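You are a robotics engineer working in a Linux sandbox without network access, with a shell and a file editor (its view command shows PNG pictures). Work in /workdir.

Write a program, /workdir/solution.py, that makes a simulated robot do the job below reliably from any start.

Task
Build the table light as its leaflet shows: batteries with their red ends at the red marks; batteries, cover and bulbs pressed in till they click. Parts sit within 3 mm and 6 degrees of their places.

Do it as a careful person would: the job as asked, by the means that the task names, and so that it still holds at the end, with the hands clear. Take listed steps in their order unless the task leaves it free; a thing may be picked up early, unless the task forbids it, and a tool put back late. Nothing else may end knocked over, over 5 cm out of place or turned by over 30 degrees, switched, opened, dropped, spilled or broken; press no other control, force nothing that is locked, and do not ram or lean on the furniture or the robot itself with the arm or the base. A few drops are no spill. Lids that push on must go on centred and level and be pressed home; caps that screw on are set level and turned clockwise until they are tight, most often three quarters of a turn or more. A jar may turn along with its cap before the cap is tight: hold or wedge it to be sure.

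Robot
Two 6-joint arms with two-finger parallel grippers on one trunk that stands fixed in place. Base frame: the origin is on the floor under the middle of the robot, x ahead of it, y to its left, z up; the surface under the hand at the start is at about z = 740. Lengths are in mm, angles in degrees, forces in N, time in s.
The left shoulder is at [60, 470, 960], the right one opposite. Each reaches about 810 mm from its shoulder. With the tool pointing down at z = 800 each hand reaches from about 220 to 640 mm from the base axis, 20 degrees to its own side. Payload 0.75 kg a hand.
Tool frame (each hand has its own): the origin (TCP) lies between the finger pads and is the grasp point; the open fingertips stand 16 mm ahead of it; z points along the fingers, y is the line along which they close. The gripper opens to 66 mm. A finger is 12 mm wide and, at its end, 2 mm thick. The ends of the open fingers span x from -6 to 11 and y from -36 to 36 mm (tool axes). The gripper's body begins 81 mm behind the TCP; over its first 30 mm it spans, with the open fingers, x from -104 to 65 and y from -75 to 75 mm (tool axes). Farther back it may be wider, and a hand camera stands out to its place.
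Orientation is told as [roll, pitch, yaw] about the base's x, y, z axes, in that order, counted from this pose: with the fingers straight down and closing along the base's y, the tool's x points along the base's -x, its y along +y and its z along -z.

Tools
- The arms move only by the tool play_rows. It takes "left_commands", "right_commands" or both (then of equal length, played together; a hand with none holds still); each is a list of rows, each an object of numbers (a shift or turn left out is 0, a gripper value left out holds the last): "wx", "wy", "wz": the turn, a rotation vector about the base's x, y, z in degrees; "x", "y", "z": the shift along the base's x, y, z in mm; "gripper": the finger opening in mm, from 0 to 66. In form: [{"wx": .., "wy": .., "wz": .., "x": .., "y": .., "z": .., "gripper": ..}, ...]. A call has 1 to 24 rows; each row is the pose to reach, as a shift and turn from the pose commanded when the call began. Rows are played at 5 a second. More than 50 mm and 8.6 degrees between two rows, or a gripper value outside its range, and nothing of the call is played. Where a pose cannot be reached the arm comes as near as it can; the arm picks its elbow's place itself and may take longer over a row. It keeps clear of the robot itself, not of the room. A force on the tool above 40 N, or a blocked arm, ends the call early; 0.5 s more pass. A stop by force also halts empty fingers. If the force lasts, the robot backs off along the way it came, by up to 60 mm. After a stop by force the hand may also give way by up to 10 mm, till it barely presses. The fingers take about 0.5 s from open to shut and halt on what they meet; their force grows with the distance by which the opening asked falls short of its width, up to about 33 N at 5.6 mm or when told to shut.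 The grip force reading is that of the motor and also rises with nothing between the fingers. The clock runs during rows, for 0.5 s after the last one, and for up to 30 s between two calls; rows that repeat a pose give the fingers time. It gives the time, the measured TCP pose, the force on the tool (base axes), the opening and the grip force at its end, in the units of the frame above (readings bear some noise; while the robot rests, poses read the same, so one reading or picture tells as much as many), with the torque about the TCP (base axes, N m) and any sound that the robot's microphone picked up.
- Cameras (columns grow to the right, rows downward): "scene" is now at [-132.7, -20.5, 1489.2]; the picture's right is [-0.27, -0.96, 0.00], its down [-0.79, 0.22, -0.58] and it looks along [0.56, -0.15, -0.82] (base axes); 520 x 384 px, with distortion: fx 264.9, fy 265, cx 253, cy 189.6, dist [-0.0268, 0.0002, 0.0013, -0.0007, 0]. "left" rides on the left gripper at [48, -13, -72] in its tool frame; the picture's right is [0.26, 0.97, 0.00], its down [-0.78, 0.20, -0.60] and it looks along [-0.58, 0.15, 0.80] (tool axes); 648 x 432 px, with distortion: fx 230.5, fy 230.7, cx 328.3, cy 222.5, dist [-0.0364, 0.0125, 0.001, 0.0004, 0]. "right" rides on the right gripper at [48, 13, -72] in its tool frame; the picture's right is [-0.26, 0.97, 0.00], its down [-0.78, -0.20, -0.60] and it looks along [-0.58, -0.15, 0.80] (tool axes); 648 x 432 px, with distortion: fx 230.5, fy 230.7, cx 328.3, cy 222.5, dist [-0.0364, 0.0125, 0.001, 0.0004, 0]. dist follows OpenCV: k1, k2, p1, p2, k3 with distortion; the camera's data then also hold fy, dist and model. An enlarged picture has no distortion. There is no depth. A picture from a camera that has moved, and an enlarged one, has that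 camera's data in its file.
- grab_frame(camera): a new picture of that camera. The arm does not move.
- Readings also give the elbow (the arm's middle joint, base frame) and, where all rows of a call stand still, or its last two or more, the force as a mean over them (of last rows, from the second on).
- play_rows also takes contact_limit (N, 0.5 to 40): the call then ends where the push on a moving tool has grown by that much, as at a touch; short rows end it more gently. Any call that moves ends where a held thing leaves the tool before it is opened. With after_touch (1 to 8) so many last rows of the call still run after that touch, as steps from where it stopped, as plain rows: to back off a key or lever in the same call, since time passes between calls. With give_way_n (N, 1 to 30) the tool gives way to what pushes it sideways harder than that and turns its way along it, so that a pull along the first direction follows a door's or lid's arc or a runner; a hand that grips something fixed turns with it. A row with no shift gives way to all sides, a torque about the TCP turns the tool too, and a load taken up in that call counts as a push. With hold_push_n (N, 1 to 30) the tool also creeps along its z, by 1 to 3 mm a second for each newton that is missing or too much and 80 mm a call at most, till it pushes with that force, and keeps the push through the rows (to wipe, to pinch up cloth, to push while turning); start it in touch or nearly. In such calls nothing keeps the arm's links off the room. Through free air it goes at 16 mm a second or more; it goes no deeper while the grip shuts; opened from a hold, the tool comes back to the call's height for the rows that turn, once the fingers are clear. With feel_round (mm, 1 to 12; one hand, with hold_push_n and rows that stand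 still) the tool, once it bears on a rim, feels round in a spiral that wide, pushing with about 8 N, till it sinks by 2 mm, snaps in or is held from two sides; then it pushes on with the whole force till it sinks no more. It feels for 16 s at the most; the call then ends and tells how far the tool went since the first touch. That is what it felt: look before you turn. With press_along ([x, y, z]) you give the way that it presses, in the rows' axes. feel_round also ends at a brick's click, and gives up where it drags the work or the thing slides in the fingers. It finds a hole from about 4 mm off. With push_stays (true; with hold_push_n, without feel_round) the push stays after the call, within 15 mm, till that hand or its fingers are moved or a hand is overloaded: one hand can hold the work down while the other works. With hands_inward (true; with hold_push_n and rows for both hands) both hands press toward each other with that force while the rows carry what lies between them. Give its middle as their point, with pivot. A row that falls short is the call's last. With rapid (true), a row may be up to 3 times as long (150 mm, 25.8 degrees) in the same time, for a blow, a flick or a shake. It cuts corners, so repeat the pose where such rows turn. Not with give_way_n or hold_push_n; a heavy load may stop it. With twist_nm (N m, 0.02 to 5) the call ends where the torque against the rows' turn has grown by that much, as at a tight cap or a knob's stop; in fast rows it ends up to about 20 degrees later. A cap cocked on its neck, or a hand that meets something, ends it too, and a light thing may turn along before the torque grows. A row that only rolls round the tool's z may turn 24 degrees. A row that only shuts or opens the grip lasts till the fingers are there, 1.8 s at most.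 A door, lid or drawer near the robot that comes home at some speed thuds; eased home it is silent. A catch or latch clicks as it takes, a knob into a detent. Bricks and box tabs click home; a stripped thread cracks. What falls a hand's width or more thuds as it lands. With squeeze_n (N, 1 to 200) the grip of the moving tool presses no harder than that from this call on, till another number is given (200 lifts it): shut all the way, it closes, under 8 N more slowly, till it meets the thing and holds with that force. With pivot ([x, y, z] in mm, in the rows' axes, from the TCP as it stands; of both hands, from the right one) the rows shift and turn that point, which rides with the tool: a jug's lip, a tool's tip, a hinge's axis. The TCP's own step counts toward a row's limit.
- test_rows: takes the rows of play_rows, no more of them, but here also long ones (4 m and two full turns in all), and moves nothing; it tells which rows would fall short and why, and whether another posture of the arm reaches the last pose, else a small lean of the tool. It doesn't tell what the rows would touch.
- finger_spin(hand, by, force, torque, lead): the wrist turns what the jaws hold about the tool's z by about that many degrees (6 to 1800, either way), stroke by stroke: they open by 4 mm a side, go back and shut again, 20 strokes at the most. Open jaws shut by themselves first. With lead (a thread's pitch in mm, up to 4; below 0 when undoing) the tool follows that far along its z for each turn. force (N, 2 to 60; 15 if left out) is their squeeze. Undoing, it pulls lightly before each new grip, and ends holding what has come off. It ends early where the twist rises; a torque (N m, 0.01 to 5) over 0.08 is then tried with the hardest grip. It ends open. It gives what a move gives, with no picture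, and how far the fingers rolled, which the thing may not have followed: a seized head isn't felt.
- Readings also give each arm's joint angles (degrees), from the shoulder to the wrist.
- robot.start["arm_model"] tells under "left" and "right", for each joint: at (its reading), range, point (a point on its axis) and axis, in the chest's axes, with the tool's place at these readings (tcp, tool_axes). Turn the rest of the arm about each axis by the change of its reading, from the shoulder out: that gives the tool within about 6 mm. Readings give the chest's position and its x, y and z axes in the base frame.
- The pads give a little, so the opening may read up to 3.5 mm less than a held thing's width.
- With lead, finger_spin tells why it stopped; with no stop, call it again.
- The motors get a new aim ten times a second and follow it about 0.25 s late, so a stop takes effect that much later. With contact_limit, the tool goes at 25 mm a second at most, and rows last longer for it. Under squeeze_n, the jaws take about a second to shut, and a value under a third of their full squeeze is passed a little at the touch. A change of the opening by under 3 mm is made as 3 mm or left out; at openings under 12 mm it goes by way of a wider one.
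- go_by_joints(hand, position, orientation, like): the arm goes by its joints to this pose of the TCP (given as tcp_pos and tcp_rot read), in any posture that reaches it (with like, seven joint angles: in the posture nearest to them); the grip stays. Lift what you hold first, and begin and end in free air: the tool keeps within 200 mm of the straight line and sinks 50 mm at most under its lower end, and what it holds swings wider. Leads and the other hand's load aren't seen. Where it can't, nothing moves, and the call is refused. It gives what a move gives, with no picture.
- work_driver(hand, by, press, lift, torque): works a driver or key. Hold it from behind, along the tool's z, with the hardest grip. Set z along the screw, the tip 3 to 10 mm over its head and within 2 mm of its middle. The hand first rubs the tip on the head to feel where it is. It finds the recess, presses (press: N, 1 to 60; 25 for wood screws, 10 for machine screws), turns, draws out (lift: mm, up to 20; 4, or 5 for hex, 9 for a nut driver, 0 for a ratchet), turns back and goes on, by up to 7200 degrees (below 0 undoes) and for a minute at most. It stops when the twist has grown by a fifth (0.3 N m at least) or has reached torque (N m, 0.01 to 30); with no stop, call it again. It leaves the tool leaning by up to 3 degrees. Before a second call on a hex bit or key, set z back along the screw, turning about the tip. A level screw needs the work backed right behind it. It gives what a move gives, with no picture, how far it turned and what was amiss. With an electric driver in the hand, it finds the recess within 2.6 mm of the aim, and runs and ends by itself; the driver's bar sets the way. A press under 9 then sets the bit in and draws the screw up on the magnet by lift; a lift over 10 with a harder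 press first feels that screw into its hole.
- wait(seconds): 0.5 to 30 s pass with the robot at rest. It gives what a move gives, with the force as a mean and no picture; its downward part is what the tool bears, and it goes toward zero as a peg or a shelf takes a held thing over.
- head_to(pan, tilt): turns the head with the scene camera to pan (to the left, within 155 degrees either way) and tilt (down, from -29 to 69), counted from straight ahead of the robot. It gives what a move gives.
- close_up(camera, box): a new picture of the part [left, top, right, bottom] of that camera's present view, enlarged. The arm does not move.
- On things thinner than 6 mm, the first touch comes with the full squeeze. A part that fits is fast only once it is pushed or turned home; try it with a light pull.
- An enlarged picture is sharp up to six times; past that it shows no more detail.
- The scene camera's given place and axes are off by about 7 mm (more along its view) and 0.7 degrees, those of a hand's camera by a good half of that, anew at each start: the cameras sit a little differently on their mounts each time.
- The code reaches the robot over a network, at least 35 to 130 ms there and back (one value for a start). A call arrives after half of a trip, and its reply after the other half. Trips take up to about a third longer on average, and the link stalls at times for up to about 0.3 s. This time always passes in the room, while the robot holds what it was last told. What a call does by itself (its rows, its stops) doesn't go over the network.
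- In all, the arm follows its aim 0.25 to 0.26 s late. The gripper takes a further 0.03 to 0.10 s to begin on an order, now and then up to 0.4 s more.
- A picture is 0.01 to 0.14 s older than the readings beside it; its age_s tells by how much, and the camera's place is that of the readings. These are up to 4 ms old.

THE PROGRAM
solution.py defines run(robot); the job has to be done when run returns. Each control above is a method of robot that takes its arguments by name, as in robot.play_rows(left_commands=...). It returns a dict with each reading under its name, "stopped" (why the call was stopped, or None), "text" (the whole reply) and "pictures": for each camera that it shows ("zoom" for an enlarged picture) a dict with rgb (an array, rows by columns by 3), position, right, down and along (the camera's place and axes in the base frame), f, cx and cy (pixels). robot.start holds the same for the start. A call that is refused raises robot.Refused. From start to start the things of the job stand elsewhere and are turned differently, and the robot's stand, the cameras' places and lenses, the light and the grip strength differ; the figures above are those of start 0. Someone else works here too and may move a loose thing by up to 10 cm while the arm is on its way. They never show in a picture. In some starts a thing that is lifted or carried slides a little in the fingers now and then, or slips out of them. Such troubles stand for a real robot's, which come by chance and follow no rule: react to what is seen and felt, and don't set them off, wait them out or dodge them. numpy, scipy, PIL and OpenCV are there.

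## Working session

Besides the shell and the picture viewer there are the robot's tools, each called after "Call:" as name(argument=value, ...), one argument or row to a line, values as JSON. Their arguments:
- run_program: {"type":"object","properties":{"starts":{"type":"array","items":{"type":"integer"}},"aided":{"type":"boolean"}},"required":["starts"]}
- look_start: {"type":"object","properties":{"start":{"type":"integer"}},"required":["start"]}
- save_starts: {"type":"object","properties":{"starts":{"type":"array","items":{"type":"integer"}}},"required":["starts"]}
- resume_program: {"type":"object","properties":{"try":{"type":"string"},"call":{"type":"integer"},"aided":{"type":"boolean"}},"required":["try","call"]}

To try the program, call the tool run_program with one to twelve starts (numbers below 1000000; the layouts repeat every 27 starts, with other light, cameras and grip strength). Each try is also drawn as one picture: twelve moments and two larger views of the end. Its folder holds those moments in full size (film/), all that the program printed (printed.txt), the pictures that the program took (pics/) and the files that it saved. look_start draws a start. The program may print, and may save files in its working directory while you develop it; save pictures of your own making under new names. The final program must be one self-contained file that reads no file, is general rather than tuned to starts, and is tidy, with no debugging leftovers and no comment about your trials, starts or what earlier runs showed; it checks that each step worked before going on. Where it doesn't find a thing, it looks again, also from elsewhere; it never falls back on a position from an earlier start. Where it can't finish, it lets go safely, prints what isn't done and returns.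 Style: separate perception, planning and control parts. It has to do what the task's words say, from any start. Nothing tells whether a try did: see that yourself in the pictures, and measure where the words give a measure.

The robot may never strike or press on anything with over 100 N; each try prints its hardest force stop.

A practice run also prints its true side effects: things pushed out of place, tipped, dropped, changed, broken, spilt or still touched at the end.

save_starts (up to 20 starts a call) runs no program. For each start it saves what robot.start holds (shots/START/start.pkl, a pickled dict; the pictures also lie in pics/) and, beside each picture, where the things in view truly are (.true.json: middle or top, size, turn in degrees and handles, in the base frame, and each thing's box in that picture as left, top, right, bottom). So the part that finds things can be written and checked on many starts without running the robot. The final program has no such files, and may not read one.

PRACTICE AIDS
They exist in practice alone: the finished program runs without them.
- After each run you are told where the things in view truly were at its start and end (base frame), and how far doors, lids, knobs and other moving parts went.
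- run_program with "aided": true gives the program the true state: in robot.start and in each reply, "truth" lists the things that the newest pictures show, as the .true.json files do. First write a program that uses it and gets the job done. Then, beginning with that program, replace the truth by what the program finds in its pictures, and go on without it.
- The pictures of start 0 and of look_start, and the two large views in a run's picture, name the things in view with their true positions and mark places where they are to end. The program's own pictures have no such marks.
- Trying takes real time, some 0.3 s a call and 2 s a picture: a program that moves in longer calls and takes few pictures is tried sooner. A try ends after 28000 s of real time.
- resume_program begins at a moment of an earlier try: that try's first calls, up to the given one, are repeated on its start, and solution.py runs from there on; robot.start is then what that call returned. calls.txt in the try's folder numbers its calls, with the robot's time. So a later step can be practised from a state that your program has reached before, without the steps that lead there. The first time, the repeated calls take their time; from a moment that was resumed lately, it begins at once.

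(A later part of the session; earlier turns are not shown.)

```bash
cd /workdir && cat src/n_scout.py src/m_control.py
```

```text
# ======================================================================================
# Control, part 2: looking round the bench
# ======================================================================================

ROOF = block("roof", (150, 760), (-700, 700), (700, 882))
# Where a hand looks at its side of the bench: (x from the middle of the mat, distance, lean).
SIDE_STOPS = [(0, 330, 20), (110, 290, 30), (-130, 290, 30), (0, 300, 35)]
BASE_STOPS = [(260, 45), (230, 55)]
HEAD_POSES = [(0, 52), (-7, 47), (7, 57)]


class Crew:
    """Both arms and the cameras. One arm works at a time, while the other is parked."""

    def __init__(self, robot):
        self.calibration = Calibration()
        self.eyes = Eyes(robot, self.calibration)
        self.arms = [Arm(robot, hand, self.calibration) for hand in SIDE]

    def travel(self, arm, goal, things, opening=None):
        self.park(things, but=arm)
        way, room = route(arm, goal, things, max(arm.width, opening or 0), arm.load)
        note('travel', goal=goal.round(), room=room, n=len(way)) if room < 3 else None  #D
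        arm.follow(way, opening, speed=90 if arm.load is None else 44, rest=3)
        note('~travel', hand=arm.hand, q=arm.q, goal=goal, lag=arm.aim - arm.q, slack=arm.slack)  #D

    def park(self, things, but=None):
        for arm in self.arms:
            goal, speed = (PARKED, 90) if arm.load is None else (READY, 44)
            if arm is not but and np.abs(arm.q - goal).max() > 10:
                arm.follow(route(arm, goal, things, arm.width, arm.load)[0], speed=speed)

    def back_off(self, arm):
        """After a stop, lifts the hand clear and makes sure of its aim again."""
        for _ in range(3):
            if arm.astray:
                with suppress(Trouble):
                    arm.follow([raised(arm, arm.q, np.clip(TABLE_Z + 190 - arm.tool[2, 3], 25, 110))], speed=20)
                    arm.reset_to(raised(arm, arm.q, 8))

    def retire(self, arm, bench):
        """Parks an arm; what it still holds is set down on its mat first."""
        self.back_off(arm)
        if arm.load is not None:
            mat = bench.tray if arm.hand == "left" else bench.mat
            load = apply(arm.tool, arm.load)
            above = shifted(arm.tool, apply(mat.T, (-90, -115, 60)) - (*load.mean(axis=0)[:2], load[:, 2].min()))
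            self.travel(arm, arm.posture_for(above), bench.obstacles())
            arm.glide(shifted(above, -50 * UP), 8)
            arm.set_opening(FULL_OPENING)
            arm.load = None
        self.park(bench.obstacles(), but=next(other for other in self.arms if other is not arm))


class Scout:
    """Finds out what is where."""

    def __init__(self, crew):
        self.crew, self.calibration, self.eyes = crew, crew.calibration, crew.eyes
        self.bench, self.marks, self.views = None, [], []

    def survey(self):
        """Maps the bench, calibrates the arms on it and reads the leaflet; gives the leaflet's steps."""
        for arm in self.crew.arms:
            arm.reset_to(PARKED)
        steps = None
        for pan, tilt in HEAD_POSES:
            self.eyes.aim_head(pan, tilt)
            if self.bench is None:
                self._map_bench()
            if self.bench is not None:
                steps = self._read_leaflet()
            if steps:
                break
        else:
            raise Trouble("the base, the mats or the leaflet cannot be made out")
        self.bench.seats = [seat for step in steps for seat in step]
        self._tour(self.crew.arms, calibrating=True)
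        self.marks.remove(self.bench.base)
        self._search()
        return steps

    def _map_bench(self):
        view = self.eyes.overview()
        found = [find_base(view, BASE)]
        if found[0][0] is None:
            return
        y, aside = found[0][0].T[1, 3], np.arange(190, 350, 60)
        found += [find_mat(view, "tray", TRAY, y + aside), find_mat(view, "mat", MAT, y - aside)]
        wide = self.eyes.from_head([(x, y, z) for x, z in ((590, TABLE_Z), (900, 1020)) for y in (-420, 400)])
        leaflet = find_leaflet(wide)[0]
        note('wide', wide, [leaflet] if leaflet else [])  #D
        if leaflet is None or any(thing is None for thing, _ in found):
            return
        for thing, fit in found:
            self.calibration.add_landmark(thing.name, thing.T)
            self.calibration.sight(view, thing.name, fit)
        self.calibration.solve()
        self.marks, self.views = [thing for thing, _ in found], [view]
        self.bench = Bench(*self.marks, leaflet)
        self.leaflet_seen = (wide, inv(wide.T) @ leaflet.T)

    def _read_leaflet(self):
        wide, seen = self.leaflet_seen
        leaflet = self.bench.leaflet
        leaflet.T = self.calibration.camera(wide.source) @ seen
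        view = self.eyes.from_head(apply(leaflet.T, [(0, y, z) for y in (-215, 215) for z in (-5, 300)]))
        leaflet.T = track(leaflet, [view], (), spread(4, 4, 4, 0.5, 0.5, 1)).T
        self.leaflet_seen = (view, inv(view.T) @ leaflet.T)
        reading = read_leaflet(view, leaflet)
        note('leaflet', view, [leaflet], reading=reading)  #D
        return reading and building_steps(*reading)

    def _side_of(self, arm):
        """The mat on an arm's side, and spots all over the ground where parts of that side may be."""
        mat, ys = (self.bench.tray, (-240, 201)) if arm.hand == "left" else (self.bench.mat, (-160, 201))
        return mat, apply(mat.T, [(x, y, 10) for x in range(-200, 201, 40) for y in range(*ys, 40)])

    def _cover(self, views, spots):
        """How well the views show each spot; each steep view adds 1."""
        return sum((view.shows(spots) * np.clip((unit(view.eye - spots)[:, 2] - 0.6) / 0.3, 0, 1)
                    for view in views if view.source[0] != "scene"), np.zeros(len(spots)))

    def _tour(self, arms, calibrating=False):
        for arm in arms:
            mat = self._side_of(arm)[0]
            for k, (x, distance, lean) in enumerate(SIDE_STOPS):
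                self.look_at(arm, apply(mat.T, (x, 0, 15)), distance, lean, mat, calibrating)
                if calibrating and k == 0:
                    self._sight_fingers(arm, mat)
                if calibrating and k % 2 == 0:
                    self.look_at(arm, self.bench.base.centre, *BASE_STOPS[k // 2], self.bench.base, True)

    def _sight_fingers(self, arm, mat):
        """Finds where the hand's camera sits, by how its fingers show against the bright mat."""
        ends = [(x, y, z) for x in (-15, 18) for y in (-52, 52) for z in (-14, 20)]
        q = np.vstack([self._viewpoints(arm, apply(mat.T, (x, y, 0)), 235, 40)
                       for x in (-70, 0, 70) for y in (-60, 60)])
        eyes = (arm.tool_at(q) @ arm.mount)[:, None, :3, 3]
        rays = apply(arm.tool_at(q), JAWS.marks[::10, :3]) - eyes
        behind = eyes + rays * (eyes[..., 2:] - TABLE_Z) / np.maximum(-rays[..., 2:], 1)
        costs = outside_by(np.abs(apply(inv(mat.T), behind)[..., :2]) - (150, 105)).clip(0).mean(axis=1)
        views = []
        for _ in range(4):
            best = q[(costs + np.abs(q - arm.q).max(axis=1) / 40).argmin()]
            costs += 25 * np.exp(-np.abs(q - best).max(axis=1) / 30)
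            self.crew.travel(arm, best, self.ceiling, FULL_OPENING)
            views.append(self.eyes.from_hand(arm, apply(arm.tool, ends)))
            fit = find_fingers(views, arm.said_mount)
            note('fingers', views[-1], share=fit.share, n=fit.count, off=twist_between(np.eye(4), fit.T))  #D
            if fit.share > 0.98 - 0.04 * len(views) and len(views) > 1:
                break
        self.calibration.sight_fingers(arm.hand, arm.said_mount, fit)

    @property
    def ceiling(self):
        """What a hand keeps clear of while it looks round."""
        return [ROOF, TRUNK, Thing("leaflet", LEAFLET, self.bench.leaflet.T, berth=25.0)]

    def _viewpoints(self, arm, target, distance, lean):
        q = np.vstack([viewpoints(arm, target, distance * k, lean) for k in (1, 1.25)])
        return q[arm_gaps(arm, q, FULL_OPENING, self.ceiling).min(axis=1) > 0] if len(q) else q

    def look_at(self, arm, target, distance, lean, mark=None, calibrating=False):
        """Takes a view of the target from above; None if the arm finds no place for that."""
        bench, calibration = self.bench, self.calibration
        q = self._viewpoints(arm, target, distance, lean)
        if not len(q):
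            return None
        spots = apply(mark.T, mark.corners) if mark is bench.base else self._side_of(arm)[1]
        spots = spots if mark else target + 50 * directions(20) * [1, 1, 0.3]
        eyes = (arm.tool_at(q) @ arm.mount)[:, None, :3, 3]
        cover = in_sight(arm, q, spots, FULL_OPENING) * np.clip((unit(eyes - spots)[..., 2] - 0.6) / 0.3, 0, 1)
        score = (3 if mark is bench.base else 20) * (cover * 0.3 ** self._cover(self.views, spots)).mean(axis=1)
        score -= np.abs(q - arm.q).max(axis=1) / 100
        if calibrating:
            score += [calibration.gain((arm.hand, each, forward(arm.hand, each) @ arm.said_mount), target, mark.name)
                      for each in q]
        self.crew.travel(arm, q[score.argmax()], self.ceiling, FULL_OPENING)
        view = self.eyes.from_hand(arm, np.vstack([target, spots[in_sight(arm, arm.q[None], spots, FULL_OPENING)[0]]]), 0.55)
        sighted = [self._sight(view, thing) for thing in sorted(self.marks, key=lambda thing: thing is not mark)]
        note('tour', view, self.marks, hand=arm.hand, q=arm.q.round(), ok=sighted)  #D
        if any(sighted) or not calibrating:
            self.views.append(view)
        return view

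    def _sight(self, view, mark):
        """Betters the calibration by a landmark, if the view shows enough of it."""
        calibration = self.calibration
        if len(visible_edges(view, mark.shape, mark.T)) < 50 or view.scale(mark.centre) < 0.7:
            return False
        doubt = 2 * calibration.doubt(view.source, mark.centre, mark.name)
        fit = align(mark, [view], (), doubt + spread(3, 3, 3, 1, 1, 1), 2, track(mark, [view], (), doubt).T)
        if fit.share < 0.6 or fit.count < 50:
            return False
        calibration.sight(view, mark.name, fit)
        calibration.solve()
        for thing in self.marks:
            thing.T = calibration.landmark(thing.name)
        for each in (view, *self.views):
            each.T = calibration.camera(each.source)
        leaflet_view, seen = self.leaflet_seen
        self.bench.leaflet.T = calibration.camera(leaflet_view.source) @ seen
        return True

    def _search(self, rounds=3):
        """Finds the loose parts in the views, and looks again where some are missing or doubtful."""
        bench, checked = self.bench, []
        for more in range(rounds, -1, -1):
            bench.parts = [part for part in bench.parts if part not in bench.loose or part.credit > TRUSTED
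                           or not any(view.shows(part.centre).any() for view in self.views)]
            search = Search(bench, self.views)
            if "cover" in bench.missing():
                search.find_cover()
            if not bench.clutter and self.views[0].source[0] == "scene":
                search.find_clutter()
            for name in sorted(set(bench.missing()) & set(KINDS), key=lambda name: -KINDS[name].stencils[0].shape.radius):
                search.find(KINDS[name], bench.missing()[name])
            for part in bench.loose:
                bench.settle(part)
            doubtful = [part.centre for part in bench.loose if part.credit <= TRUSTED
                        and all(np.linalg.norm(part.centre - point) > 25 for point in checked)]
            note('search', missing=bench.missing(), doubtful=' '.join(f'{p.name[:6]}{p.centre[:2].round()}{p.credit:.2f}' for p in bench.loose if p.credit <= .55))  #D
            if not more or not (doubtful or bench.missing()):
                break
            for point in doubtful[:3]:
                checked.append(point)
                self._look_closer(point)
            for arm in self._arms_for(bench.missing()):
                spots = self._side_of(arm)[1]
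                for _ in range(2):
                    nearby = np.linalg.norm(spots[:, None] - spots, axis=2) < 70
                    self._look_closer(spots[(nearby @ 0.2 ** self._cover(self.views, spots)).argmax()])

    def _arms_for(self, names):
        hands = {"right" if name == "cover" or "shade" in name else "left" for name in names}
        return [arm for arm in self.crew.arms if arm.hand in hands]

    def _look_closer(self, point):
        for arm in sorted(self.crew.arms, key=lambda arm: np.linalg.norm(SHOULDER[arm.hand] - point)):
            if self.look_at(arm, point, 230, 45) is not None:
                return

    def seek(self, lost):
        """Seeks a part that is not where it was: round there first, then all over the bench."""
        self.bench.forget(lost)
        self.views, known = [], self.bench.loose
        if self.bench.base.distance(lost.centre[None] * [1, 1, 0] + TABLE_Z * UP)[0] < 30:
            self.find_base()
        if lost.name in self.bench.missing():
            self._look_closer(np.r_[lost.centre[:2], TABLE_Z + 15])
        if self.views:
            self._search(rounds=0)
        if lost.name in self.bench.missing() or any(part.credit <= TRUSTED for part in self.bench.loose
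                                                    if part not in known):
            self.take_stock()
        for part in self.bench.loose:
            if part.shape is lost.shape and np.linalg.norm(part.centre - lost.centre) < 12:
                part.credit, part.refusals = FOUND_AGAIN, lost.refusals

    def take_stock(self):
        """Forgets the loose parts, and finds them and the base afresh."""
        bench = self.bench
        self.crew.park(bench.obstacles())
        self.eyes.aim_head(*HEAD_POSES[0])
        self.views = [self.eyes.overview()]
        bench.parts = bench.riders
        self.find_base(self.views[0])
        self._tour(self._arms_for(bench.missing()))
        self._search()

    def find_base(self, overview=None):
        """Finds the base again, near where it was or else anywhere, and checks what is on it."""
        bench = self.bench
        for pan, tilt in HEAD_POSES:
            if overview is None:
                self.crew.park(bench.obstacles())
                self.eyes.aim_head(pan, tilt)
                overview = self.eyes.overview()
            fit = refind_base(overview, Joined([bench.base, *bench.riders]), bench.base.T)
            note('base', overview, [Thing('base', Joined([bench.base, *bench.riders]), fit.T)], share=fit.share, place=flat_place(fit.T)) if fit else None  #D
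            if fit:
                x, y, _ = overview.at_height(overview.project(fit.T[:3, 3]), TABLE_Z)
                bench.move_base(flat_pose(x, y, flat_place(fit.T)[2]))
                return self._check_seats(overview)
            overview = None
        raise Trouble("the base cannot be found")

    def _check_seats(self, view):
        """Puts the map right where a part has left its seat, or where a lost one stands in a seat."""
        bench = self.bench
        for seat in bench.seats:
            if seat.part and not seat.clicks:
                fit = gauge_seated(seat.part, view, bench)
                note('check', name=seat.name, share=fit.share, n=fit.count) if fit.share < .65 else None  #D
                if fit.count > 45 and fit.share < 0.4:
                    print(f"A {seat.name} has left its place.")
                    bench.forget(seat.part)
            elif not seat.part and seat.name in set(bench.missing()) & set(KINDS) and not (seat.on and not seat.on.part):
                part = Thing(seat.name, seat.shape, shifted(bench.base.T @ seat.T, 2 * seat.clicks * UP))
                fit = gauge_seated(part, view, bench)
                note('checkfree', name=seat.name, share=fit.share, n=fit.count) if fit.share > .4 else None  #D
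                if fit.count > 45 and fit.share > 0.62 and likeness_of(part, view, bench) > 0.35:
                    bench.parts.append(part)
                    if not seat.clicks:
                        bench.seat(part, seat)


# ======================================================================================
# Control, part 1: moving a soft arm
# ======================================================================================

# A joint rests short of its aim, by LAG_UP after it went up and by LAG_DOWN after it went down.
LAG_UP = np.array([0.25, -0.35, -0.05, 0.25, 0.2, 0.4])
LAG_DOWN = np.array([-0.3, -1.6, -1.2, -0.2, -0.2, -0.35])
STIFFNESS = np.array([3.5, 3.8, 4.5, 1.0, 2.2, 0.5])  # N m for a degree
PLAY = LAG_UP - LAG_DOWN
AIM_JITTER = 0.3  # mm by which the motors' aim is off anew with each shift
RANDOM = np.random.default_rng(0)


class Trouble(Exception):
    """A step did not go as planned."""


class Backlash:
    """Many guesses at how far each joint's aim may lead or trail it before the joint moves."""

    def __init__(self, lag, slack, count=400):
        scatter = RANDOM.normal(size=(3, count, 6))
        self.width = PLAY * np.exp(0.25 * scatter[0])
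        self.lead = lag + self.width * np.clip((1 - slack) / 2 + 0.2 * scatter[1], 0, 1) + 0.06 * scatter[2]

    def follows(self, lag, count=None):
        """How far the joints move, by each of so many guesses, when their aim is lag ahead."""
        return lag - np.clip(lag, self.lead[:count] - self.width[:count], self.lead[:count])

    def learn(self, lag, moved, jitter):
        """Keeps the guesses that explain how the joints moved."""
        self.lead += 0.02 * RANDOM.standard_t(3, size=self.lead.shape)
        self.width *= np.exp(0.02 * RANDOM.normal(size=self.lead.shape))
        errors = self.follows(lag + jitter * RANDOM.normal(size=(8, *self.lead.shape))) - moved
        for j, weight in enumerate(((1 + (errors / 0.07) ** 2) ** -3).sum(axis=0).T):
            kept = RANDOM.choice(len(weight), len(weight), p=weight / weight.sum())
            self.lead[:, j], self.width[:, j] = self.lead[kept, j], self.width[kept, j]


class Arm:
    """One arm: what it reads, what it is told, and where that truly puts the tool."""

    def __init__(self, robot, hand, calibration):
        self.robot, self.hand, self.calibration = robot, hand, calibration
        self.take(robot.start)
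        self.lens = robot.start["pictures"][hand]
        self.said_mount = inv(forward(hand, self.q)) @ said_pose(self.lens)
        self.aim, self.slack, self.opening = self.q.copy(), np.zeros(6), FULL_OPENING
        self.clicks, self.load, self.backlash = 0, None, None
        self.misses, self.astray = [], False  # tool poses at which work failed; whether the aim is in doubt

    def take(self, reply):
        self.reply, self.q = reply, read_posture(reply, self.hand)
        self.width, self.squeeze = reply[self.hand + "_width"], reply[self.hand + "_finger_force"]
        self.force = np.array(reply[self.hand + "_ft_force"], float)

    @property
    def offsets(self):
        return self.calibration.offsets(self.hand)

    @property
    def mount(self):
        return self.said_mount @ self.calibration.mount_error(self.hand)

    @property
    def tool(self):
        return self.tool_at(self.q)

    def tool_at(self, q):
        return forward(self.hand, q + self.offsets)

    def posture_for(self, T):
        return inverse(self.hand, T) - self.offsets

    def view_from(self, T):
        """A stand-in for the view that the open hand's camera would have with the tool at T."""
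        return View(self.lens["rgb"], 1.1 * self.lens["f"], (self.lens["cx"], self.lens["cy"]), T @ self.mount,
                    finger_blinds(self.mount, FULL_OPENING))

    def reset_to(self, q):
        """Goes to a posture by the robot's own way, which leaves no doubt about the aim."""
        T = forward(self.hand, q)
        turn = Rotation.from_matrix(T[:3, :3] @ TOOL_DOWN).as_euler("xyz", degrees=True)
        before = self.q
        self.call("go_by_joints", hand=self.hand, position=T[:3, 3].tolist(), orientation=turn.tolist(),
                  like=np.insert(q, 2, 0.0).tolist())
        self.aim, self.slack, self.astray = np.array(q, float), np.clip(self.q - before, -1, 1), False

    def call(self, control, **arguments):
        """Has the robot move. Raises Trouble if it refuses, is stopped or falls short."""
        try:
            self.take(getattr(self.robot, control)(**arguments))
        except self.robot.Refused as refusal:
            raise Trouble(f"the {self.hand} arm refused: {refusal}") from None
        self.clicks += any(sound in str(self.reply.get("heard")) for sound in ("snap", "click"))
        note('heard', what=self.reply['heard']) if 'heard' in self.reply else None  #D
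        fault = self.reply["stopped"] or next((key for key in self.reply if "out of reach" in key), None)
        if fault:
            self.aim, self.slack, self.astray = self.q.copy(), np.zeros(6), True
            raise Trouble(f"the {self.hand} arm stopped: {fault}")

    def play(self, aims, opening=None, **options):
        """Plays one row for each aim."""
        self.opening = self.opening if opening is None else float(np.clip(opening, 0, FULL_OPENING))
        for first in range(0, len(aims), 24):
            part, origin = aims[first:first + 24], forward(self.hand, self.aim)
            rows = [dict(zip(("x", "y", "z", "wx", "wy", "wz"), twist_between(origin, T).tolist()))
                    for T in forward(self.hand, np.array(part))]
            if opening is not None:
                rows = [dict(row, gripper=self.opening) for row in rows]
            self.call("play_rows", **{self.hand + "_commands": rows}, **options)
            for aim in part:
                self.slack = np.clip(self.slack + 2 * (aim - self.aim) / PLAY, -1, 1)
                self.aim = np.array(aim)

    def follow(self, postures, opening=None, speed=44.0, rest=0):
        """Moves through the postures at up to speed mm a row, aiming ahead by the joints' lag."""
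        slack, aims, at = self.slack, [], self.q
        for goal in postures:
            for q in in_steps(self.hand, [at, goal], speed, 7.0 * speed / 44)[1:]:
                slack = np.clip(slack + 3 * (q - at) / PLAY, -1, 1)
                aims.append(q + LAG_DOWN + (slack + 1) / 2 * PLAY)
                at = q
            aims.append(aims[-1])
        aims = in_steps(self.hand, [self.aim, *aims[:-1]], *((140, 24) if speed > 50 else (49, 8.4)))[1:]
        self.play([*aims, *[aims[-1]] * rest], opening, **({"rapid": True} if speed > 50 else {}))

    @property
    def sag(self):
        """How far the aim is off the joints in free air, apart from their play."""
        return self.aim - self.q - self.slack * PLAY / 2

    def glide(self, T, step=10.0, sag=None, **options):
        """Moves the tool straight to T, at step mm a row, aiming as far off as the joints now sag."""
        twist, sag = twist_between(self.tool, T), self.sag if sag is None else sag
        count = int(max(np.linalg.norm(twist[:3]) / step, np.linalg.norm(twist[3:]) / 5)) + 1
        slack, at, aims = self.slack, self.q, []
        for k in range(1, count + 1):
            q = self.posture_for(twist_pose(twist * k / count, self.tool[:3, 3]) @ self.tool)
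            slack = np.clip(slack + (q - at) / 0.08, -1, 1)
            aims.append(q + sag + slack * PLAY / 2)
            at = q
        self.play([*in_steps(self.hand, [self.aim, *aims], 49, 8.4)[1:], aims[-1]], **options)
        self.backlash = Backlash(self.aim - self.q, self.slack)

    def creep(self, point, goal):
        """Shifts the aim once, so that a point of the tool is likely to come nearest to the goal.
        A shift without a turn is what the arm makes most surely."""
        origin, centre = forward(self.hand, self.aim), apply(self.tool, point)
        moves = jacobian(self.hand, self.q + self.offsets, centre)[:3]
        turns = np.linalg.inv(jacobian(self.hand, self.aim, origin[:3, 3]))[:, :3]
        jitter = AIM_JITTER * RANDOM.normal(size=(24, 3)) @ turns.T
        miss = shift = goal - centre
        for scatter in (5, 2, 0.6, 0.2):
            shifts = np.vstack([shift, shift + scatter * RANDOM.normal(size=(150, 3))])
            lag = (self.aim - self.q + shifts @ turns.T)[:, None]
            made = self.backlash.follows(lag + jitter, len(jitter))
            onward = self.backlash.follows(lag - made - 3 * turns[:, 2], len(jitter))
            cost = (miss - made @ moves.T) ** 2 @ (1, 1, 0.12) + (onward @ moves.T + 3 * UP) ** 2 @ (0.3, 0.3, 0.02)
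            shift = shifts[(cost.mean(axis=1) + 0.0005 * (shifts ** 2).sum(axis=1)).argmin()]
        count, before = int(np.linalg.norm(shift) / 8) + 1, self.q
        self.play([inverse(self.hand, shifted(origin, shift * k / count)) for k in [*range(1, count + 1), count]])
        self.backlash.learn(self.aim - before, self.q - before, AIM_JITTER * np.linalg.norm(turns, axis=1))
        note('~creep', hand=self.hand, miss=miss, shift=shift, left=goal - apply(self.tool, point), dq=self.q - before, lag=self.aim - self.q)  #D

    def close_in(self, point, goal, tolerance, up=UP):
        """Lowers a point of the tool to the goal in ever smaller steps, till it is within the
        tolerance of it sideways or is held up. Gives how far it stays above."""
        free, over = self.force @ up, np.inf
        for k in range(9):
            off, before = apply(self.tool, point) - goal, over
            over, aside = off @ up, np.linalg.norm(np.cross(off, up))
            held_up = self.force @ up - free > 6 and before - over < 1.5
            if over < 1.3 and aside < tolerance * (1 + k / 8) or held_up or k > 5 and over > 4:
                break
            self.creep(point, goal + max(0.45 * over - 1, over - 12, 0) * up)
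        note('close', k=k, off=apply(self.tool, point) - goal)  #D
        return (apply(self.tool, point) - goal) @ up

    def lowered(self, aim, by):
        return aim + self.posture_for(shifted(self.tool, -by * UP)) - self.q

    def press(self, aim, point, newtons, stir=0.0):
        """Presses straight down at a point of the tool, from the aim at which it just touches.
        The aim then goes round in a spiral, up to stir mm wide."""
        J = jacobian(self.hand, self.q + self.offsets, apply(self.tool, point))
        aims = list(np.linspace(self.aim, aim - newtons * np.degrees(J[2]) / 1000 / STIFFNESS, 4)[1:])
        widths = stir * np.array([0.4, 0.5, 0.6, 0.7, 0.8, 0.9, 1, 1, 1, 1, 1, 1, 0.5, 0] if stir else [0])
        shifts = widths[:, None] * about(2, 60 * np.arange(len(widths)))[:, 0]
        self.play(aims + list(inverse(self.hand, shifted(forward(self.hand, aims[-1]), shifts))))

    def relax(self, sag):
        """Takes the load off the tool and leaves it where it is."""
        self.play(np.linspace(self.aim, self.q + sag, 4)[1:])
        self.slack = np.zeros(6)

    def set_opening(self, opening, **options):
        self.play([self.aim] * 3, opening, **options)
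```

```bash
cd /workdir && cat src/k_plan.py
```

```text
# ======================================================================================
# Planning, part 2: how to hold a part, and with which arm to move it
# ======================================================================================

HOVER = 45.0
PICK_GAPS = {6.0: 0.0, 3.0: 0.4, 1.5: 1.4}  # room beside each pad, and what it costs
PUT_GAPS = {7.0: 0.0, 3.0: 0.3}
RELAY_COST = 2.5
FULL_SQUEEZE = 200.0


class Grip:
    """A way to hold a part: the tool's pose T in its frame, and the width between the pads."""

    def __init__(self, T, width, squeeze, cost):
        self.T, self.width, self.squeeze, self.cost = T, width, squeeze, cost


def grips_across(width, spot, depth, squeeze, costs):
    """Grips along the part's y, one for each tilt; at a tilt above 0 the camera is low. The pads
    meet the spot depth mm ahead of the TCP, a thin part that lies with their lower corner."""
    grips = []
    for tilt, cost in costs.items():
        R = about(1, -tilt) @ TOOL_DOWN
        corner = 2.6 * np.sign(tilt) * np.cos(np.radians(tilt)) * (abs(tilt) > 35 and width < 20)
        grips.append(Grip(pose(R, spot - R @ (PAD_X - corner, 0, depth)), width, squeeze, cost))
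    return grips


def grips_endwise(length, depth, squeeze, cost):
    turns = [np.array([[0, 0, 1], [side, 0, 0], [0, side, 0]]) for side in (-1, 1)]
    return [Grip(pose(R, length / 2 * UP - R @ (PAD_X, 0, depth)), length, squeeze, cost) for R in turns]


def either_way(costs, extra=0.0):
    return {side * tilt: cost + extra * (side < 0) for tilt, cost in costs.items() for side in (1, -1)}


def grips_for(thing):
    if thing.name == "stem":
        dish = thing.shape.length - 16.5
        return (grips_across(39.0, dish * UP, 8.0, FULL_SQUEEZE, {
                    5: 0.4, 15: 0.1, 25: 0, 35: 0.1, 43: 0.3, 50: 0.4, 57: 0.5, 65: 0.8, 75: 1.1, 90: 1.2,
                    -15: 1.0, -55: 1.2, -65: 1.2, -75: 1.3, -90: 1.3})
                + grips_across(14.8, (PEG + dish) / 2 * UP, 10.0, FULL_SQUEEZE,
                               either_way({75: 1.3, 90: 1.2, 105: 1.2, 120: 1.3, 135: 1.5})))
    if thing.name == "bulb":
        return (grips_across(15.0, 24.5 * UP, 11.2, FULL_SQUEEZE, {
                    10: 0, 30: 0, 45: 0.2, 55: 0, 62: 0.05, 70: 0.2, 80: 0.5, 90: 0.9, -45: 0.7, -60: 0.6,
                    -70: 0.7, -80: 0.9, -90: 0.9, **either_way({105: 1, 120: 1, 135: 1.2})})
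                + grips_endwise(BULB.length, 12.5, 12, 1.0))
    if thing.name == "battery":
        return (grips_across(14.0, 24.5 * UP, 11.2, FULL_SQUEEZE,
                             either_way({90 + lean: (lean / 45) ** 2 for lean in range(-50, 51, 10)}))
                + grips_endwise(BATTERY_WITH_NUB, 12.0, 20, 0.5))
    if thing.name == "cover":
        return grips_across(29.0, 13 * UP, 9.0, FULL_SQUEEZE, {tilt: (tilt / 45) ** 2 for tilt in range(-45, 46, 9)})
    if thing.name == "base":
        width, height = (29.0, 41) if thing.shape is COVERED_BASE else (21.9, 37)
        return [grip for x in (0, -49, 49) for grip in grips_across(
            width, np.array([x, HOLDER_Y, height]), 13.0, FULL_SQUEEZE,
            {tilt: (tilt / 60) ** 2 + abs(x) / 40 for tilt in range(-50, 51, 10)})]
    return grips_across(37.5, 28 * UP, 9.0, 12, {
        0: 0.1, 10: 0, 20: 0, 30: 0.15, 40: 0.4, 50: 0.9, 65: 1.2, 80: 1.6, -12: 0.4, -25: 0.7, -40: 0.85, -55: 1.2})


def spins(shape, step):
    """The turns about its z that leave a part looking the same."""
    return pose(about(2, np.arange(0, 360, step if isinstance(shape, Turned) else 180)))


def levelled(shape, T):
    """The pose of a part that looks as it does at T, with its y level if it is round."""
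    if not isinstance(shape, Turned):
        return T
    return on_axis(T[:3, 3], T[:3, 2]) @ pose(about(2, np.degrees(np.arctan2(T[1, 2], T[0, 2]))))


def lying(shape):
    """The pose in which a round part lies on the plane z = 0, its middle over the origin."""
    z, r = np.array([spot for profile, _ in shape.pieces for spot in profile], float).T
    rise = np.radians(np.arange(0, 25, 0.25))[:, None]
    heights = (r * np.cos(rise) - (z - shape.length / 2) * np.sin(rise)).max(axis=1)
    axis = np.array([np.cos(rise[heights.argmin(), 0]), 0, np.sin(rise[heights.argmin(), 0])])
    return on_axis(heights.min() * UP - shape.length / 2 * axis, axis)


def strain(q):
    """What it costs to work in a posture: near its limits an arm is hard to set finely."""
    room = np.minimum(q - JOINT_LOW, JOINT_HIGH - q)
    cost = np.exp(-np.maximum(room, 0) / 7).sum(axis=-1) + 0.25 * (q[..., 3] / 90) ** 2
    return np.where(room.min(axis=-1) > 2, cost, np.inf)


def way_in(T):
    """The way up from tool poses that keeps a part midway between the fingers."""
    across = T[..., :3, 1]
    return unit(UP - across * across[..., 2:])


def pose_costs(arm, tools, openings, things=None, hover=HOVER, leeway=0.0):
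    """What it costs to come down to each tool pose from hover mm above. The room counts only
    where things are given, and is taken as larger by the leeway."""
    costs = np.full(tools.shape[:-2], np.inf)
    level = (np.abs(tools[..., 2, 1]) < 0.55) & (tools[..., 2, 2] < 0.05)
    tools, openings = tools[level], np.broadcast_to(openings, level.shape)[level]
    low, high = (arm.posture_for(shifted(tools, height * way_in(tools))) for height in (0, hover))
    cost = 2 * tools[:, 2, 1] ** 2 + (strain(low) + strain(high)) / 2
    cost[np.abs(high - low).max(axis=1) > 14 + hover / 4] = np.inf
    for miss in arm.misses:
        cost += np.exp(-(((tools - miss)[:, :3] / (0.5, 0.5, 0.5, 25)) ** 2).sum(axis=(1, 2)))
    for share in (0, 0.25, 0.55, 1) if things else ():
        left = np.flatnonzero(np.isfinite(cost))
        if len(left):
            room = arm_gaps(arm, low[left] + share * (high - low)[left], openings[left], things)
            cost[left] += crowding(room + leeway, things) / (1 + 6 * share)
    costs[level] = cost
    return costs


class Reach:
    """For each grip of a part at the pose T: an arm's best tool pose there, the opening, and the
    cost. Gaps tell what each room beside the pads costs."""

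    def __init__(self, arm, shape, T, grips, gaps, things, hover=HOVER, leeway=0.0):
        tools = levelled(shape, T) @ spins(shape, 10) @ np.array([grip.T for grip in grips])[:, None]
        self.costs, self.openings = np.full(len(grips), np.inf), np.zeros(len(grips))
        self.tools = tools[:, 0].copy()
        things = [*things, Thing("itself", shape, T, berth=-0.5, care=0.0)]
        for gap, extra in gaps.items():
            openings = np.minimum(np.array([grip.width for grip in grips]) + 2 * gap, FULL_OPENING)
            asked = np.flatnonzero(self.costs > extra + 0.4)
            costs = pose_costs(arm, tools[asked], openings[asked, None], things, hover, leeway) + extra
            for i, cost in zip(asked, costs):
                if cost.min() < self.costs[i]:
                    self.costs[i], self.tools[i], self.openings[i] = cost.min(), tools[i, cost.argmin()], openings[i]


class Spot:
    """Where to put a part: a pose, the thing whose sight guides it there, if any, and the heights
    as for a seat."""

    def __init__(self, T, guide=None, entry=0.0, clear=0.0, seat=None):
        self.guide, self.entry, self.clear, self.seat = guide, entry, clear, seat
        self.local, self.hover = inv(guide.T) @ T if guide else T, clear + 28.0
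        self.clicks, self.tolerance = (seat.clicks, seat.tolerance) if seat else (False, 0.5)

    @property
    def T(self):
        return self.guide.T @ self.local if self.guide else self.local


class Move:
    """A part's way to a spot: the arm, its grip, and the tool's pose and opening at the pick.
    Onward tells what each grip in each arm would cost from there on."""

    def __init__(self, cost, arm, part, grip, tool, opening, spot, onward):
        self.cost, self.arm, self.part, self.spot, self.onward = cost, arm, part, spot, onward
        self.grip, self.tool, self.opening = grip, tool, opening


class Planner:
    """Chooses arms, grips and spots."""

    def __init__(self, arms, bench):
        self.arms, self.bench, self.base_weighed = list(arms), bench, None

    def spot_of(self, seat):
        guide = seat.on.part if seat.on else self.bench.base
        return Spot(self.bench.base.T @ seat.T, guide, seat.entry, seat.clear, seat)

    def picks(self, arm, part, leeway=0.0):
        return Reach(arm, part.shape, part.T, grips_for(part), PICK_GAPS, self.bench.obstacles(but=part),
                     leeway=leeway)

    def puts(self, arm, part, spot, grips=None, leeway=0.0):
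        reach = Reach(arm, part.shape, spot.T, grips or grips_for(part), PUT_GAPS,
                      self.bench.obstacles(but=part), spot.hover, leeway)
        if spot.guide and spot.guide.name == "stem":
            others = [Thing(part.name, part.shape, shifted(spot.T, spot.hover * UP)), *self.bench.riders]
            others.remove(spot.guide)
            for i in np.flatnonzero(np.isfinite(reach.costs)):
                view = arm.view_from(shifted(reach.tools[i], spot.hover * UP))
                shown = len(visible_edges(view, spot.guide.shape, spot.guide.T, others))
                reach.costs[i] += 3 * np.exp(-shown / 20) if shown > 24 - 2 * leeway else np.inf
        return reach

    def put_pose(self, arm, part, spot, grip):
        """The tool's pose and its opening for putting a held part on the spot, or None."""
        for leeway in (0, 2, 4):
            reach = self.puts(arm, part, spot, [grip], leeway)
            if np.isfinite(reach.costs[0]):
                return reach.tools[0], reach.openings[0]
        return None

    def seat_for(self, arm, part, grip):
        """The spot of the next seat to try a held part in, or None if this grip reaches none.
        The seat that is hardest for other grips is taken first."""
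        spots = [self.spot_of(seat) for seat in self.bench.seats_for(part)]
        spots = [spot for spot in spots if self.puts(arm, part, spot, [grip], 1.0).costs[0] < 1.5 * RELAY_COST]
        return max(spots, key=lambda spot: np.minimum(self.puts(arm, part, spot).costs, 4).sum(), default=None)

    def rest_for(self, arm, part, grip, but):
        """The nearest other spot where a held part can wait, or None."""
        rests = [rest for rest in self.resting_spots(part) if np.linalg.norm(rest.T - but.T) > 30]
        holds = spins(part.shape, 30) @ grip.T
        rests.sort(key=lambda rest: pose_costs(arm, rest.T @ holds, 0.0).min() - (rest.guide is not None)
                   + np.linalg.norm(rest.T[:3, 3] - part.centre) / 300)
        return next((rest for rest in rests[:25] if self.put_pose(arm, part, rest, grip) is not None), None)

    def _move(self, part, picks, onward, spot):
        """The cheapest move, from each arm's picks and what each grip in each arm costs further on."""
        grips = grips_for(part)
        costs = np.array([pick.costs for pick in picks]) + onward + [grip.cost for grip in grips]
        a, g = np.unravel_index(costs.argmin(), costs.shape)
        return Move(costs[a, g], self.arms[a], part, grips[g], picks[a].tools[g], picks[a].openings[g], spot,
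                    onward)

    def revised(self, move):
        """The move, suited to where its part is now seen; it keeps its grip if it can."""
        for leeway in (0.0, 2.5):
            picks = [self.picks(arm, move.part, leeway) for arm in self.arms]
            for pick in picks:
                pick.costs += 0.02 * np.minimum([np.linalg.norm(twist_between(move.tool, T)) for T in pick.tools], 50)
            better = self._move(move.part, picks, move.onward, move.spot)
            if np.isfinite(better.cost):
                return better
        return None

    def look_posture(self, move, failed=()):
        """A posture near the pick from which the part shows well, unlike those that have failed."""
        arm, part, things = move.arm, move.part, self.bench.obstacles()
        hover = shifted(move.tool, HOVER * way_in(move.tool))
        tools = np.array([hover] + [shifted(move.tool @ pose(p=(-x, 0, -z)), up * UP)
                                    for x in (-12, 8, 28) for z in (25, 45, 70) for up in (10, 35)])
        q = arm.posture_for(tools)
        room = arm_gaps(arm, q, FULL_OPENING, things).min(axis=1)
        others = self.bench.sight_blockers(but=part)
        shown = np.array([len(visible_edges(arm.view_from(T), part.shape, part.T, others)) for T in tools])
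        score = shown / max(shown.max(), 1) - np.linalg.norm(tools[:, :3, 3] - hover[:3, 3], axis=1) / 250
        score -= np.maximum(8 - room, 0) / 5 + np.maximum(3 - joint_room(q), 0)
        score -= sum(np.exp(-np.abs(q - other).max(axis=1) / 10) for other in failed)
        return q[score.argmax()]

    def next_move(self, seats, leeway=0.0):
        """The next move toward filling the seats, low ones first; None if there is none. The
        parts are shared out so that all seats together cost least."""
        wanted = [seat.rank for part in self.bench.loose for seat in self.bench.seats_for(part) if seat in seats]
        rank, ends = max(wanted, default=None), {}
        for seat in seats:
            for part in [part for part in self.bench.loose if part.shape is seat.shape][:1]:
                ends[seat] = np.array([self.puts(arm, part, self.spot_of(seat), leeway=leeway).costs
                                       for arm in self.arms])
        later = sum(np.min([np.minimum(ends[seat], 3.5) for seat in ends if seat.rank == other], axis=0)
                    for other in {seat.rank for seat in ends} - {rank})
        ends = {seat: cost + 0.3 * later for seat, cost in ends.items() if seat.rank == rank}
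        seats = list(ends)
        parts = [part for part in self.bench.loose if set(self.bench.seats_for(part)) & set(seats)]
        picks = {part: [self.picks(arm, part, leeway) for arm in self.arms] for part in parts}
        moves = {(part, seat): self._move(part, picks[part], ends[seat], self.spot_of(seat))
                 for part in parts for seat in seats if part.shape is seat.shape}
        costs = np.array([[min(moves[part, seat].cost, 9) if (part, seat) in moves else 99 for seat in seats]
                          for part in parts]).reshape(len(parts), len(seats))
        pairs = [(parts[i], seats[k]) for i, k in zip(*linear_sum_assignment(costs)) if costs[i, k] < 99]
        pairs.sort(key=lambda pair: min(moves[pair].cost, 9) + apply(pair[1].T, pair[0].corners)[:, 2].max() / 6)
        for part, seat in pairs:
            options = [moves[part, seat]]
            if options[0].cost > 1.5 * RELAY_COST:
                options.append(self.relay(part, picks[part], ends[seat]))
            best = min(options, key=lambda move: move.cost)
            if np.isfinite(best.cost):
                return best
        return None

    def resting_spots(self, part):
        """Free places where the part can wait: holes of the racks, and level ground."""
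        bench, spots = self.bench, []
        others = [thing for thing in bench.obstacles(but=part) if thing not in (TABLE, bench.mat, bench.tray)]
        holes, depth = {"stem": (RACK_HOLES, PEG), "bulb": (SMALL_RACK_HOLES, PIN)}.get(part.name, ([], 0))
        for hole in holes:
            hole = apply(bench.tray.T, hole)
            if all(other.distance(hole + [[0, 0, 5], [0, 0, 45]]).min() > 22 for other in others):
                spots.append(Spot(pose(p=hole - depth * UP), bench.tray, depth, depth))
        upright = part.name == "cover" or "shade" in part.name
        front = bench.tray.centre[0] - 165
        places = np.array([(x, y, yaw) for x in np.arange(front + 25, front + 330, 30)
                           for y in np.arange(bench.mat.centre[1] - 90, bench.tray.centre[1] + 215, 30)
                           for yaw in range(0, 1 if "shade" in part.name else 180 if upright else 360, 45)])
        at_rest = np.eye(4) if upright else lying(part.shape)
        corners = apply(at_rest, part.corners)
        lo, hi = corners.min(axis=0) - 12, corners.max(axis=0) + 12
        ground = np.array([(x, y, 0.0) for x in np.linspace(lo[0], hi[0], 8) for y in np.linspace(lo[1], hi[1], 4)])
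        points = apply(flat_pose(*places.T), ground)
        floor = bench.floor(points)
        points[..., 2] = floor + 8
        free = (np.ptp(floor, axis=1) == 0) & (floor[:, 0] < TABLE_Z + BOARD_TOP) & (points[..., 0].min(axis=1) > front)
        free &= gaps(points, np.zeros(len(ground)), others).min(axis=1) > 8
        return spots + [Spot(T) for T in flat_pose(*places[free].T, floor[free, 0]) @ at_rest]

    def relay(self, part, picks, ends):
        """The first move of the cheapest way over one or two resting spots, given what each grip in
        each arm costs at the end. A spot's room is reckoned only once the way leads over it."""
        grips, rests = grips_for(part), self.resting_spots(part)
        own = np.array([grip.cost for grip in grips])
        first = np.array([pick.costs for pick in picks]) + own
        if not (rests and np.isfinite(first).any() and np.isfinite(ends).any()):
            return self._move(part, picks, np.inf, None)
        holds = spins(part.shape, 30) @ np.array([grip.T for grip in grips])[:, None]
        there = np.array([[pose_costs(arm, rest.T @ holds, 0.0).min(axis=1) for arm in self.arms] for rest in rests])
        there, known = there + 0.5, np.zeros(len(rests), bool)
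        for attempt in range(60):
            doubt = np.where(known, 0.0, attempt / 30)
            last = (there + own + ends).min(axis=(1, 2)) + RELAY_COST + doubt
            hops = there + last[:, None, None]
            onward = (there + own + np.minimum(ends, hops.min(axis=0))).reshape(len(rests), -1)
            totals = (there + first).min(axis=(1, 2)) + onward.min(axis=1) + doubt
            i = totals.argmin()
            a, g = np.unravel_index(onward[i].argmin(), ends.shape)
            way = [i] if ends[a, g] <= hops[:, a, g].min() else [i, hops[:, a, g].argmin()]
            if not np.isfinite(totals[i]) or known[way].all():
                return self._move(part, picks, there[i] + onward[i].min() + RELAY_COST, rests[i])
            for k in (k for k in way if not known[k]):
                there[k], known[k] = [self.puts(arm, part, rests[k]).costs for arm in self.arms], True
        return self._move(part, picks, np.inf, None)

    def clearing_move(self, part):
        """A move that takes the part well away from where it is, or None."""
        picks = [self.picks(arm, part) for arm in self.arms]
        rests = [rest for rest in self.resting_spots(part) if np.linalg.norm(rest.T[:2, 3] - part.centre[:2]) > 110]
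        rests.sort(key=lambda rest: (rest.guide is None, np.linalg.norm(rest.T[:2, 3] - part.centre[:2])))
        moves = [self._move(part, picks, [self.puts(arm, part, rest).costs for arm in self.arms], rest)
                 for rest in rests[:5] + rests[5:200:13]]
        return min((move for move in moves if np.isfinite(move.cost)), key=lambda move: move.cost, default=None)

    def in_the_way(self, seats):
        """The loose things that stand near the seats or the parts for them, the nearest first."""
        parts = [part for part in self.bench.loose if any(part.shape is seat.shape for seat in seats)]
        points = np.array([part.centre for part in parts] + [self.spot_of(seat).T[:3, 3] for seat in seats])
        near = {other: np.linalg.norm((points - other.centre)[:, :2], axis=1).min() - other.middle[2]
                for other in self.bench.loose if parts and other not in parts}
        return sorted((other for other in near if near[other] < 70), key=near.get)

    def base_cost(self, places, seats):
        """How hard the seats would be to fill with the base at each of the places."""
        total = np.zeros(len(places))
        for seat in seats:
            grips = [grip for grip in grips_for(seat) if grip.cost < (0.4 if seat.name == "stem" else 0.9)
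                     and grip.width < 45 and (seat.name != "bulb" or grip.T[2, 2] > -0.6)]
            local = levelled(seat.shape, seat.T) @ spins(seat.shape, 30) @ np.array([grip.T for grip in grips])[:, None]
            own = np.repeat([grip.cost for grip in grips], local.shape[1])
            local = local.reshape(-1, 4, 4)
            level = (np.abs(local[:, 2, 1]) < 0.1) & (local[:, 2, 2] < 0)
            tools, costs = places[:, None] @ local[level], [np.full(len(places), 8.0)]
            for arm in self.arms:
                cost = strain(arm.posture_for(shifted(tools, 20 * UP))) + own[level]
                cost[apply(tools, HAND_CORNERS)[..., 0].min(axis=-1) < 190] = np.inf
                nearer = "right" if seat.name == "cover" or "shade" in seat.name else "left"
                relay = RELAY_COST * (arm.hand != nearer) * (1 + (seat.name == "cover"))
                costs.append(np.sort(cost, axis=1)[:, :2].clip(0, 6).mean(axis=1) + relay)
            total += np.min(costs, axis=0)
        return total

    def base_fits(self, places, margin):
        """Whether the base, at each of the places, stays so far from the other things."""
        bench = self.bench
        rim = np.vstack([outline_edges((-125, 125), (-55, 55), z, ANY, 8)[:, :3] for z in (5, 28)])
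        things = [bench.tray, bench.mat, bench.leaflet, *bench.loose]
        points = apply(places, rim)
        return ((gaps(points, np.zeros(len(rim)), things).min(axis=1) > margin)
                & (points[..., 0].min(axis=1) > max(bench.tray.centre[0] - 190, 215)))

    def base_is_settled(self):
        """Whether the base is still about where no drag was found to be of use."""
        return self.base_weighed is not None and np.linalg.norm(twist_between(self.base_weighed, self.bench.base.T)) < 35

    def best_drag(self, least_gain, urgent=()):
        """The arm, its grip and the base's poses for a drag that eases the job, or None. Seats
        that are urgent count threefold."""
        bench, grips = self.bench, grips_for(self.bench.base)
        seats = [seat for seat in bench.seats if seat.part is None] + 2 * list(urgent)
        here = flat_place(bench.base.T)
        middle = (bench.tray.centre[1] + bench.mat.centre[1]) / 2
        places = np.array([(x, y, here[2] + turn) for x in np.arange(330, max(here[0], 450) + 1, 24)
                           for y in middle + np.arange(-100, 101, 20) for turn in range(-90, 91, 15)])
        places = places[self.base_fits(flat_pose(*places.T), 9)]
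        effort = np.linalg.norm((places - here) / (200, 200, 45), axis=1)
        costs = self.base_cost(flat_pose(*places.T), seats) + effort
        limit = self.base_cost(bench.base.T[None], seats)[0] - least_gain
        flipped = pose(about(2, 180.0), (2 * PAD_X, 0, 0))
        grips += [Grip(grip.T @ flipped, grip.width, grip.squeeze, grip.cost) for grip in grips]
        riders = bench.riders
        skins = apply(bench.base.T @ np.array([grip.T for grip in grips]), gripper_skin(grips[0].width + 10))
        room = gaps(skins, np.zeros(skins.shape[1]), [TABLE] + [part for part in riders if part.name != "cover"]).min(axis=1)
        grips = [grip for grip, gap in zip(grips, room) if gap > 1.5]
        holds = np.array([grip.T for grip in grips])
        things = [thing for thing in bench.obstacles(but=bench.base) if thing not in riders]
        snug = next((gap for gap in (4, 0) if self.base_fits(bench.base.T[None], gap)[0]), -3)
        for i in np.argsort(costs)[:150]:
            if costs[i] > limit or not grips:
                break
            for turn_from in (0.0, 0.5):
                share = np.linspace(0, 1, 13)[:, None]
                share = np.c_[share, share, np.clip((share - turn_from) / (1 - turn_from), 0, 1)]
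                path = flat_pose(*(here + share * (places[i] - here)).T)
                if not self.base_fits(path[1:], snug).all():
                    continue
                for arm in self.arms:
                    tools = path[None, ::3] @ holds[:, None]
                    cost = pose_costs(arm, tools, grips[0].width + 10, things)
                    smooth = np.abs(np.diff(arm.posture_for(tools), axis=1)).max(axis=(1, 2)) < 45
                    cost = np.where(smooth, cost.max(axis=1), np.inf) + [grip.cost for grip in grips]
                    if np.isfinite(cost.min()):
                        return arm, grips[cost.argmin()], path
        self.base_weighed = bench.base.T
        return None
```

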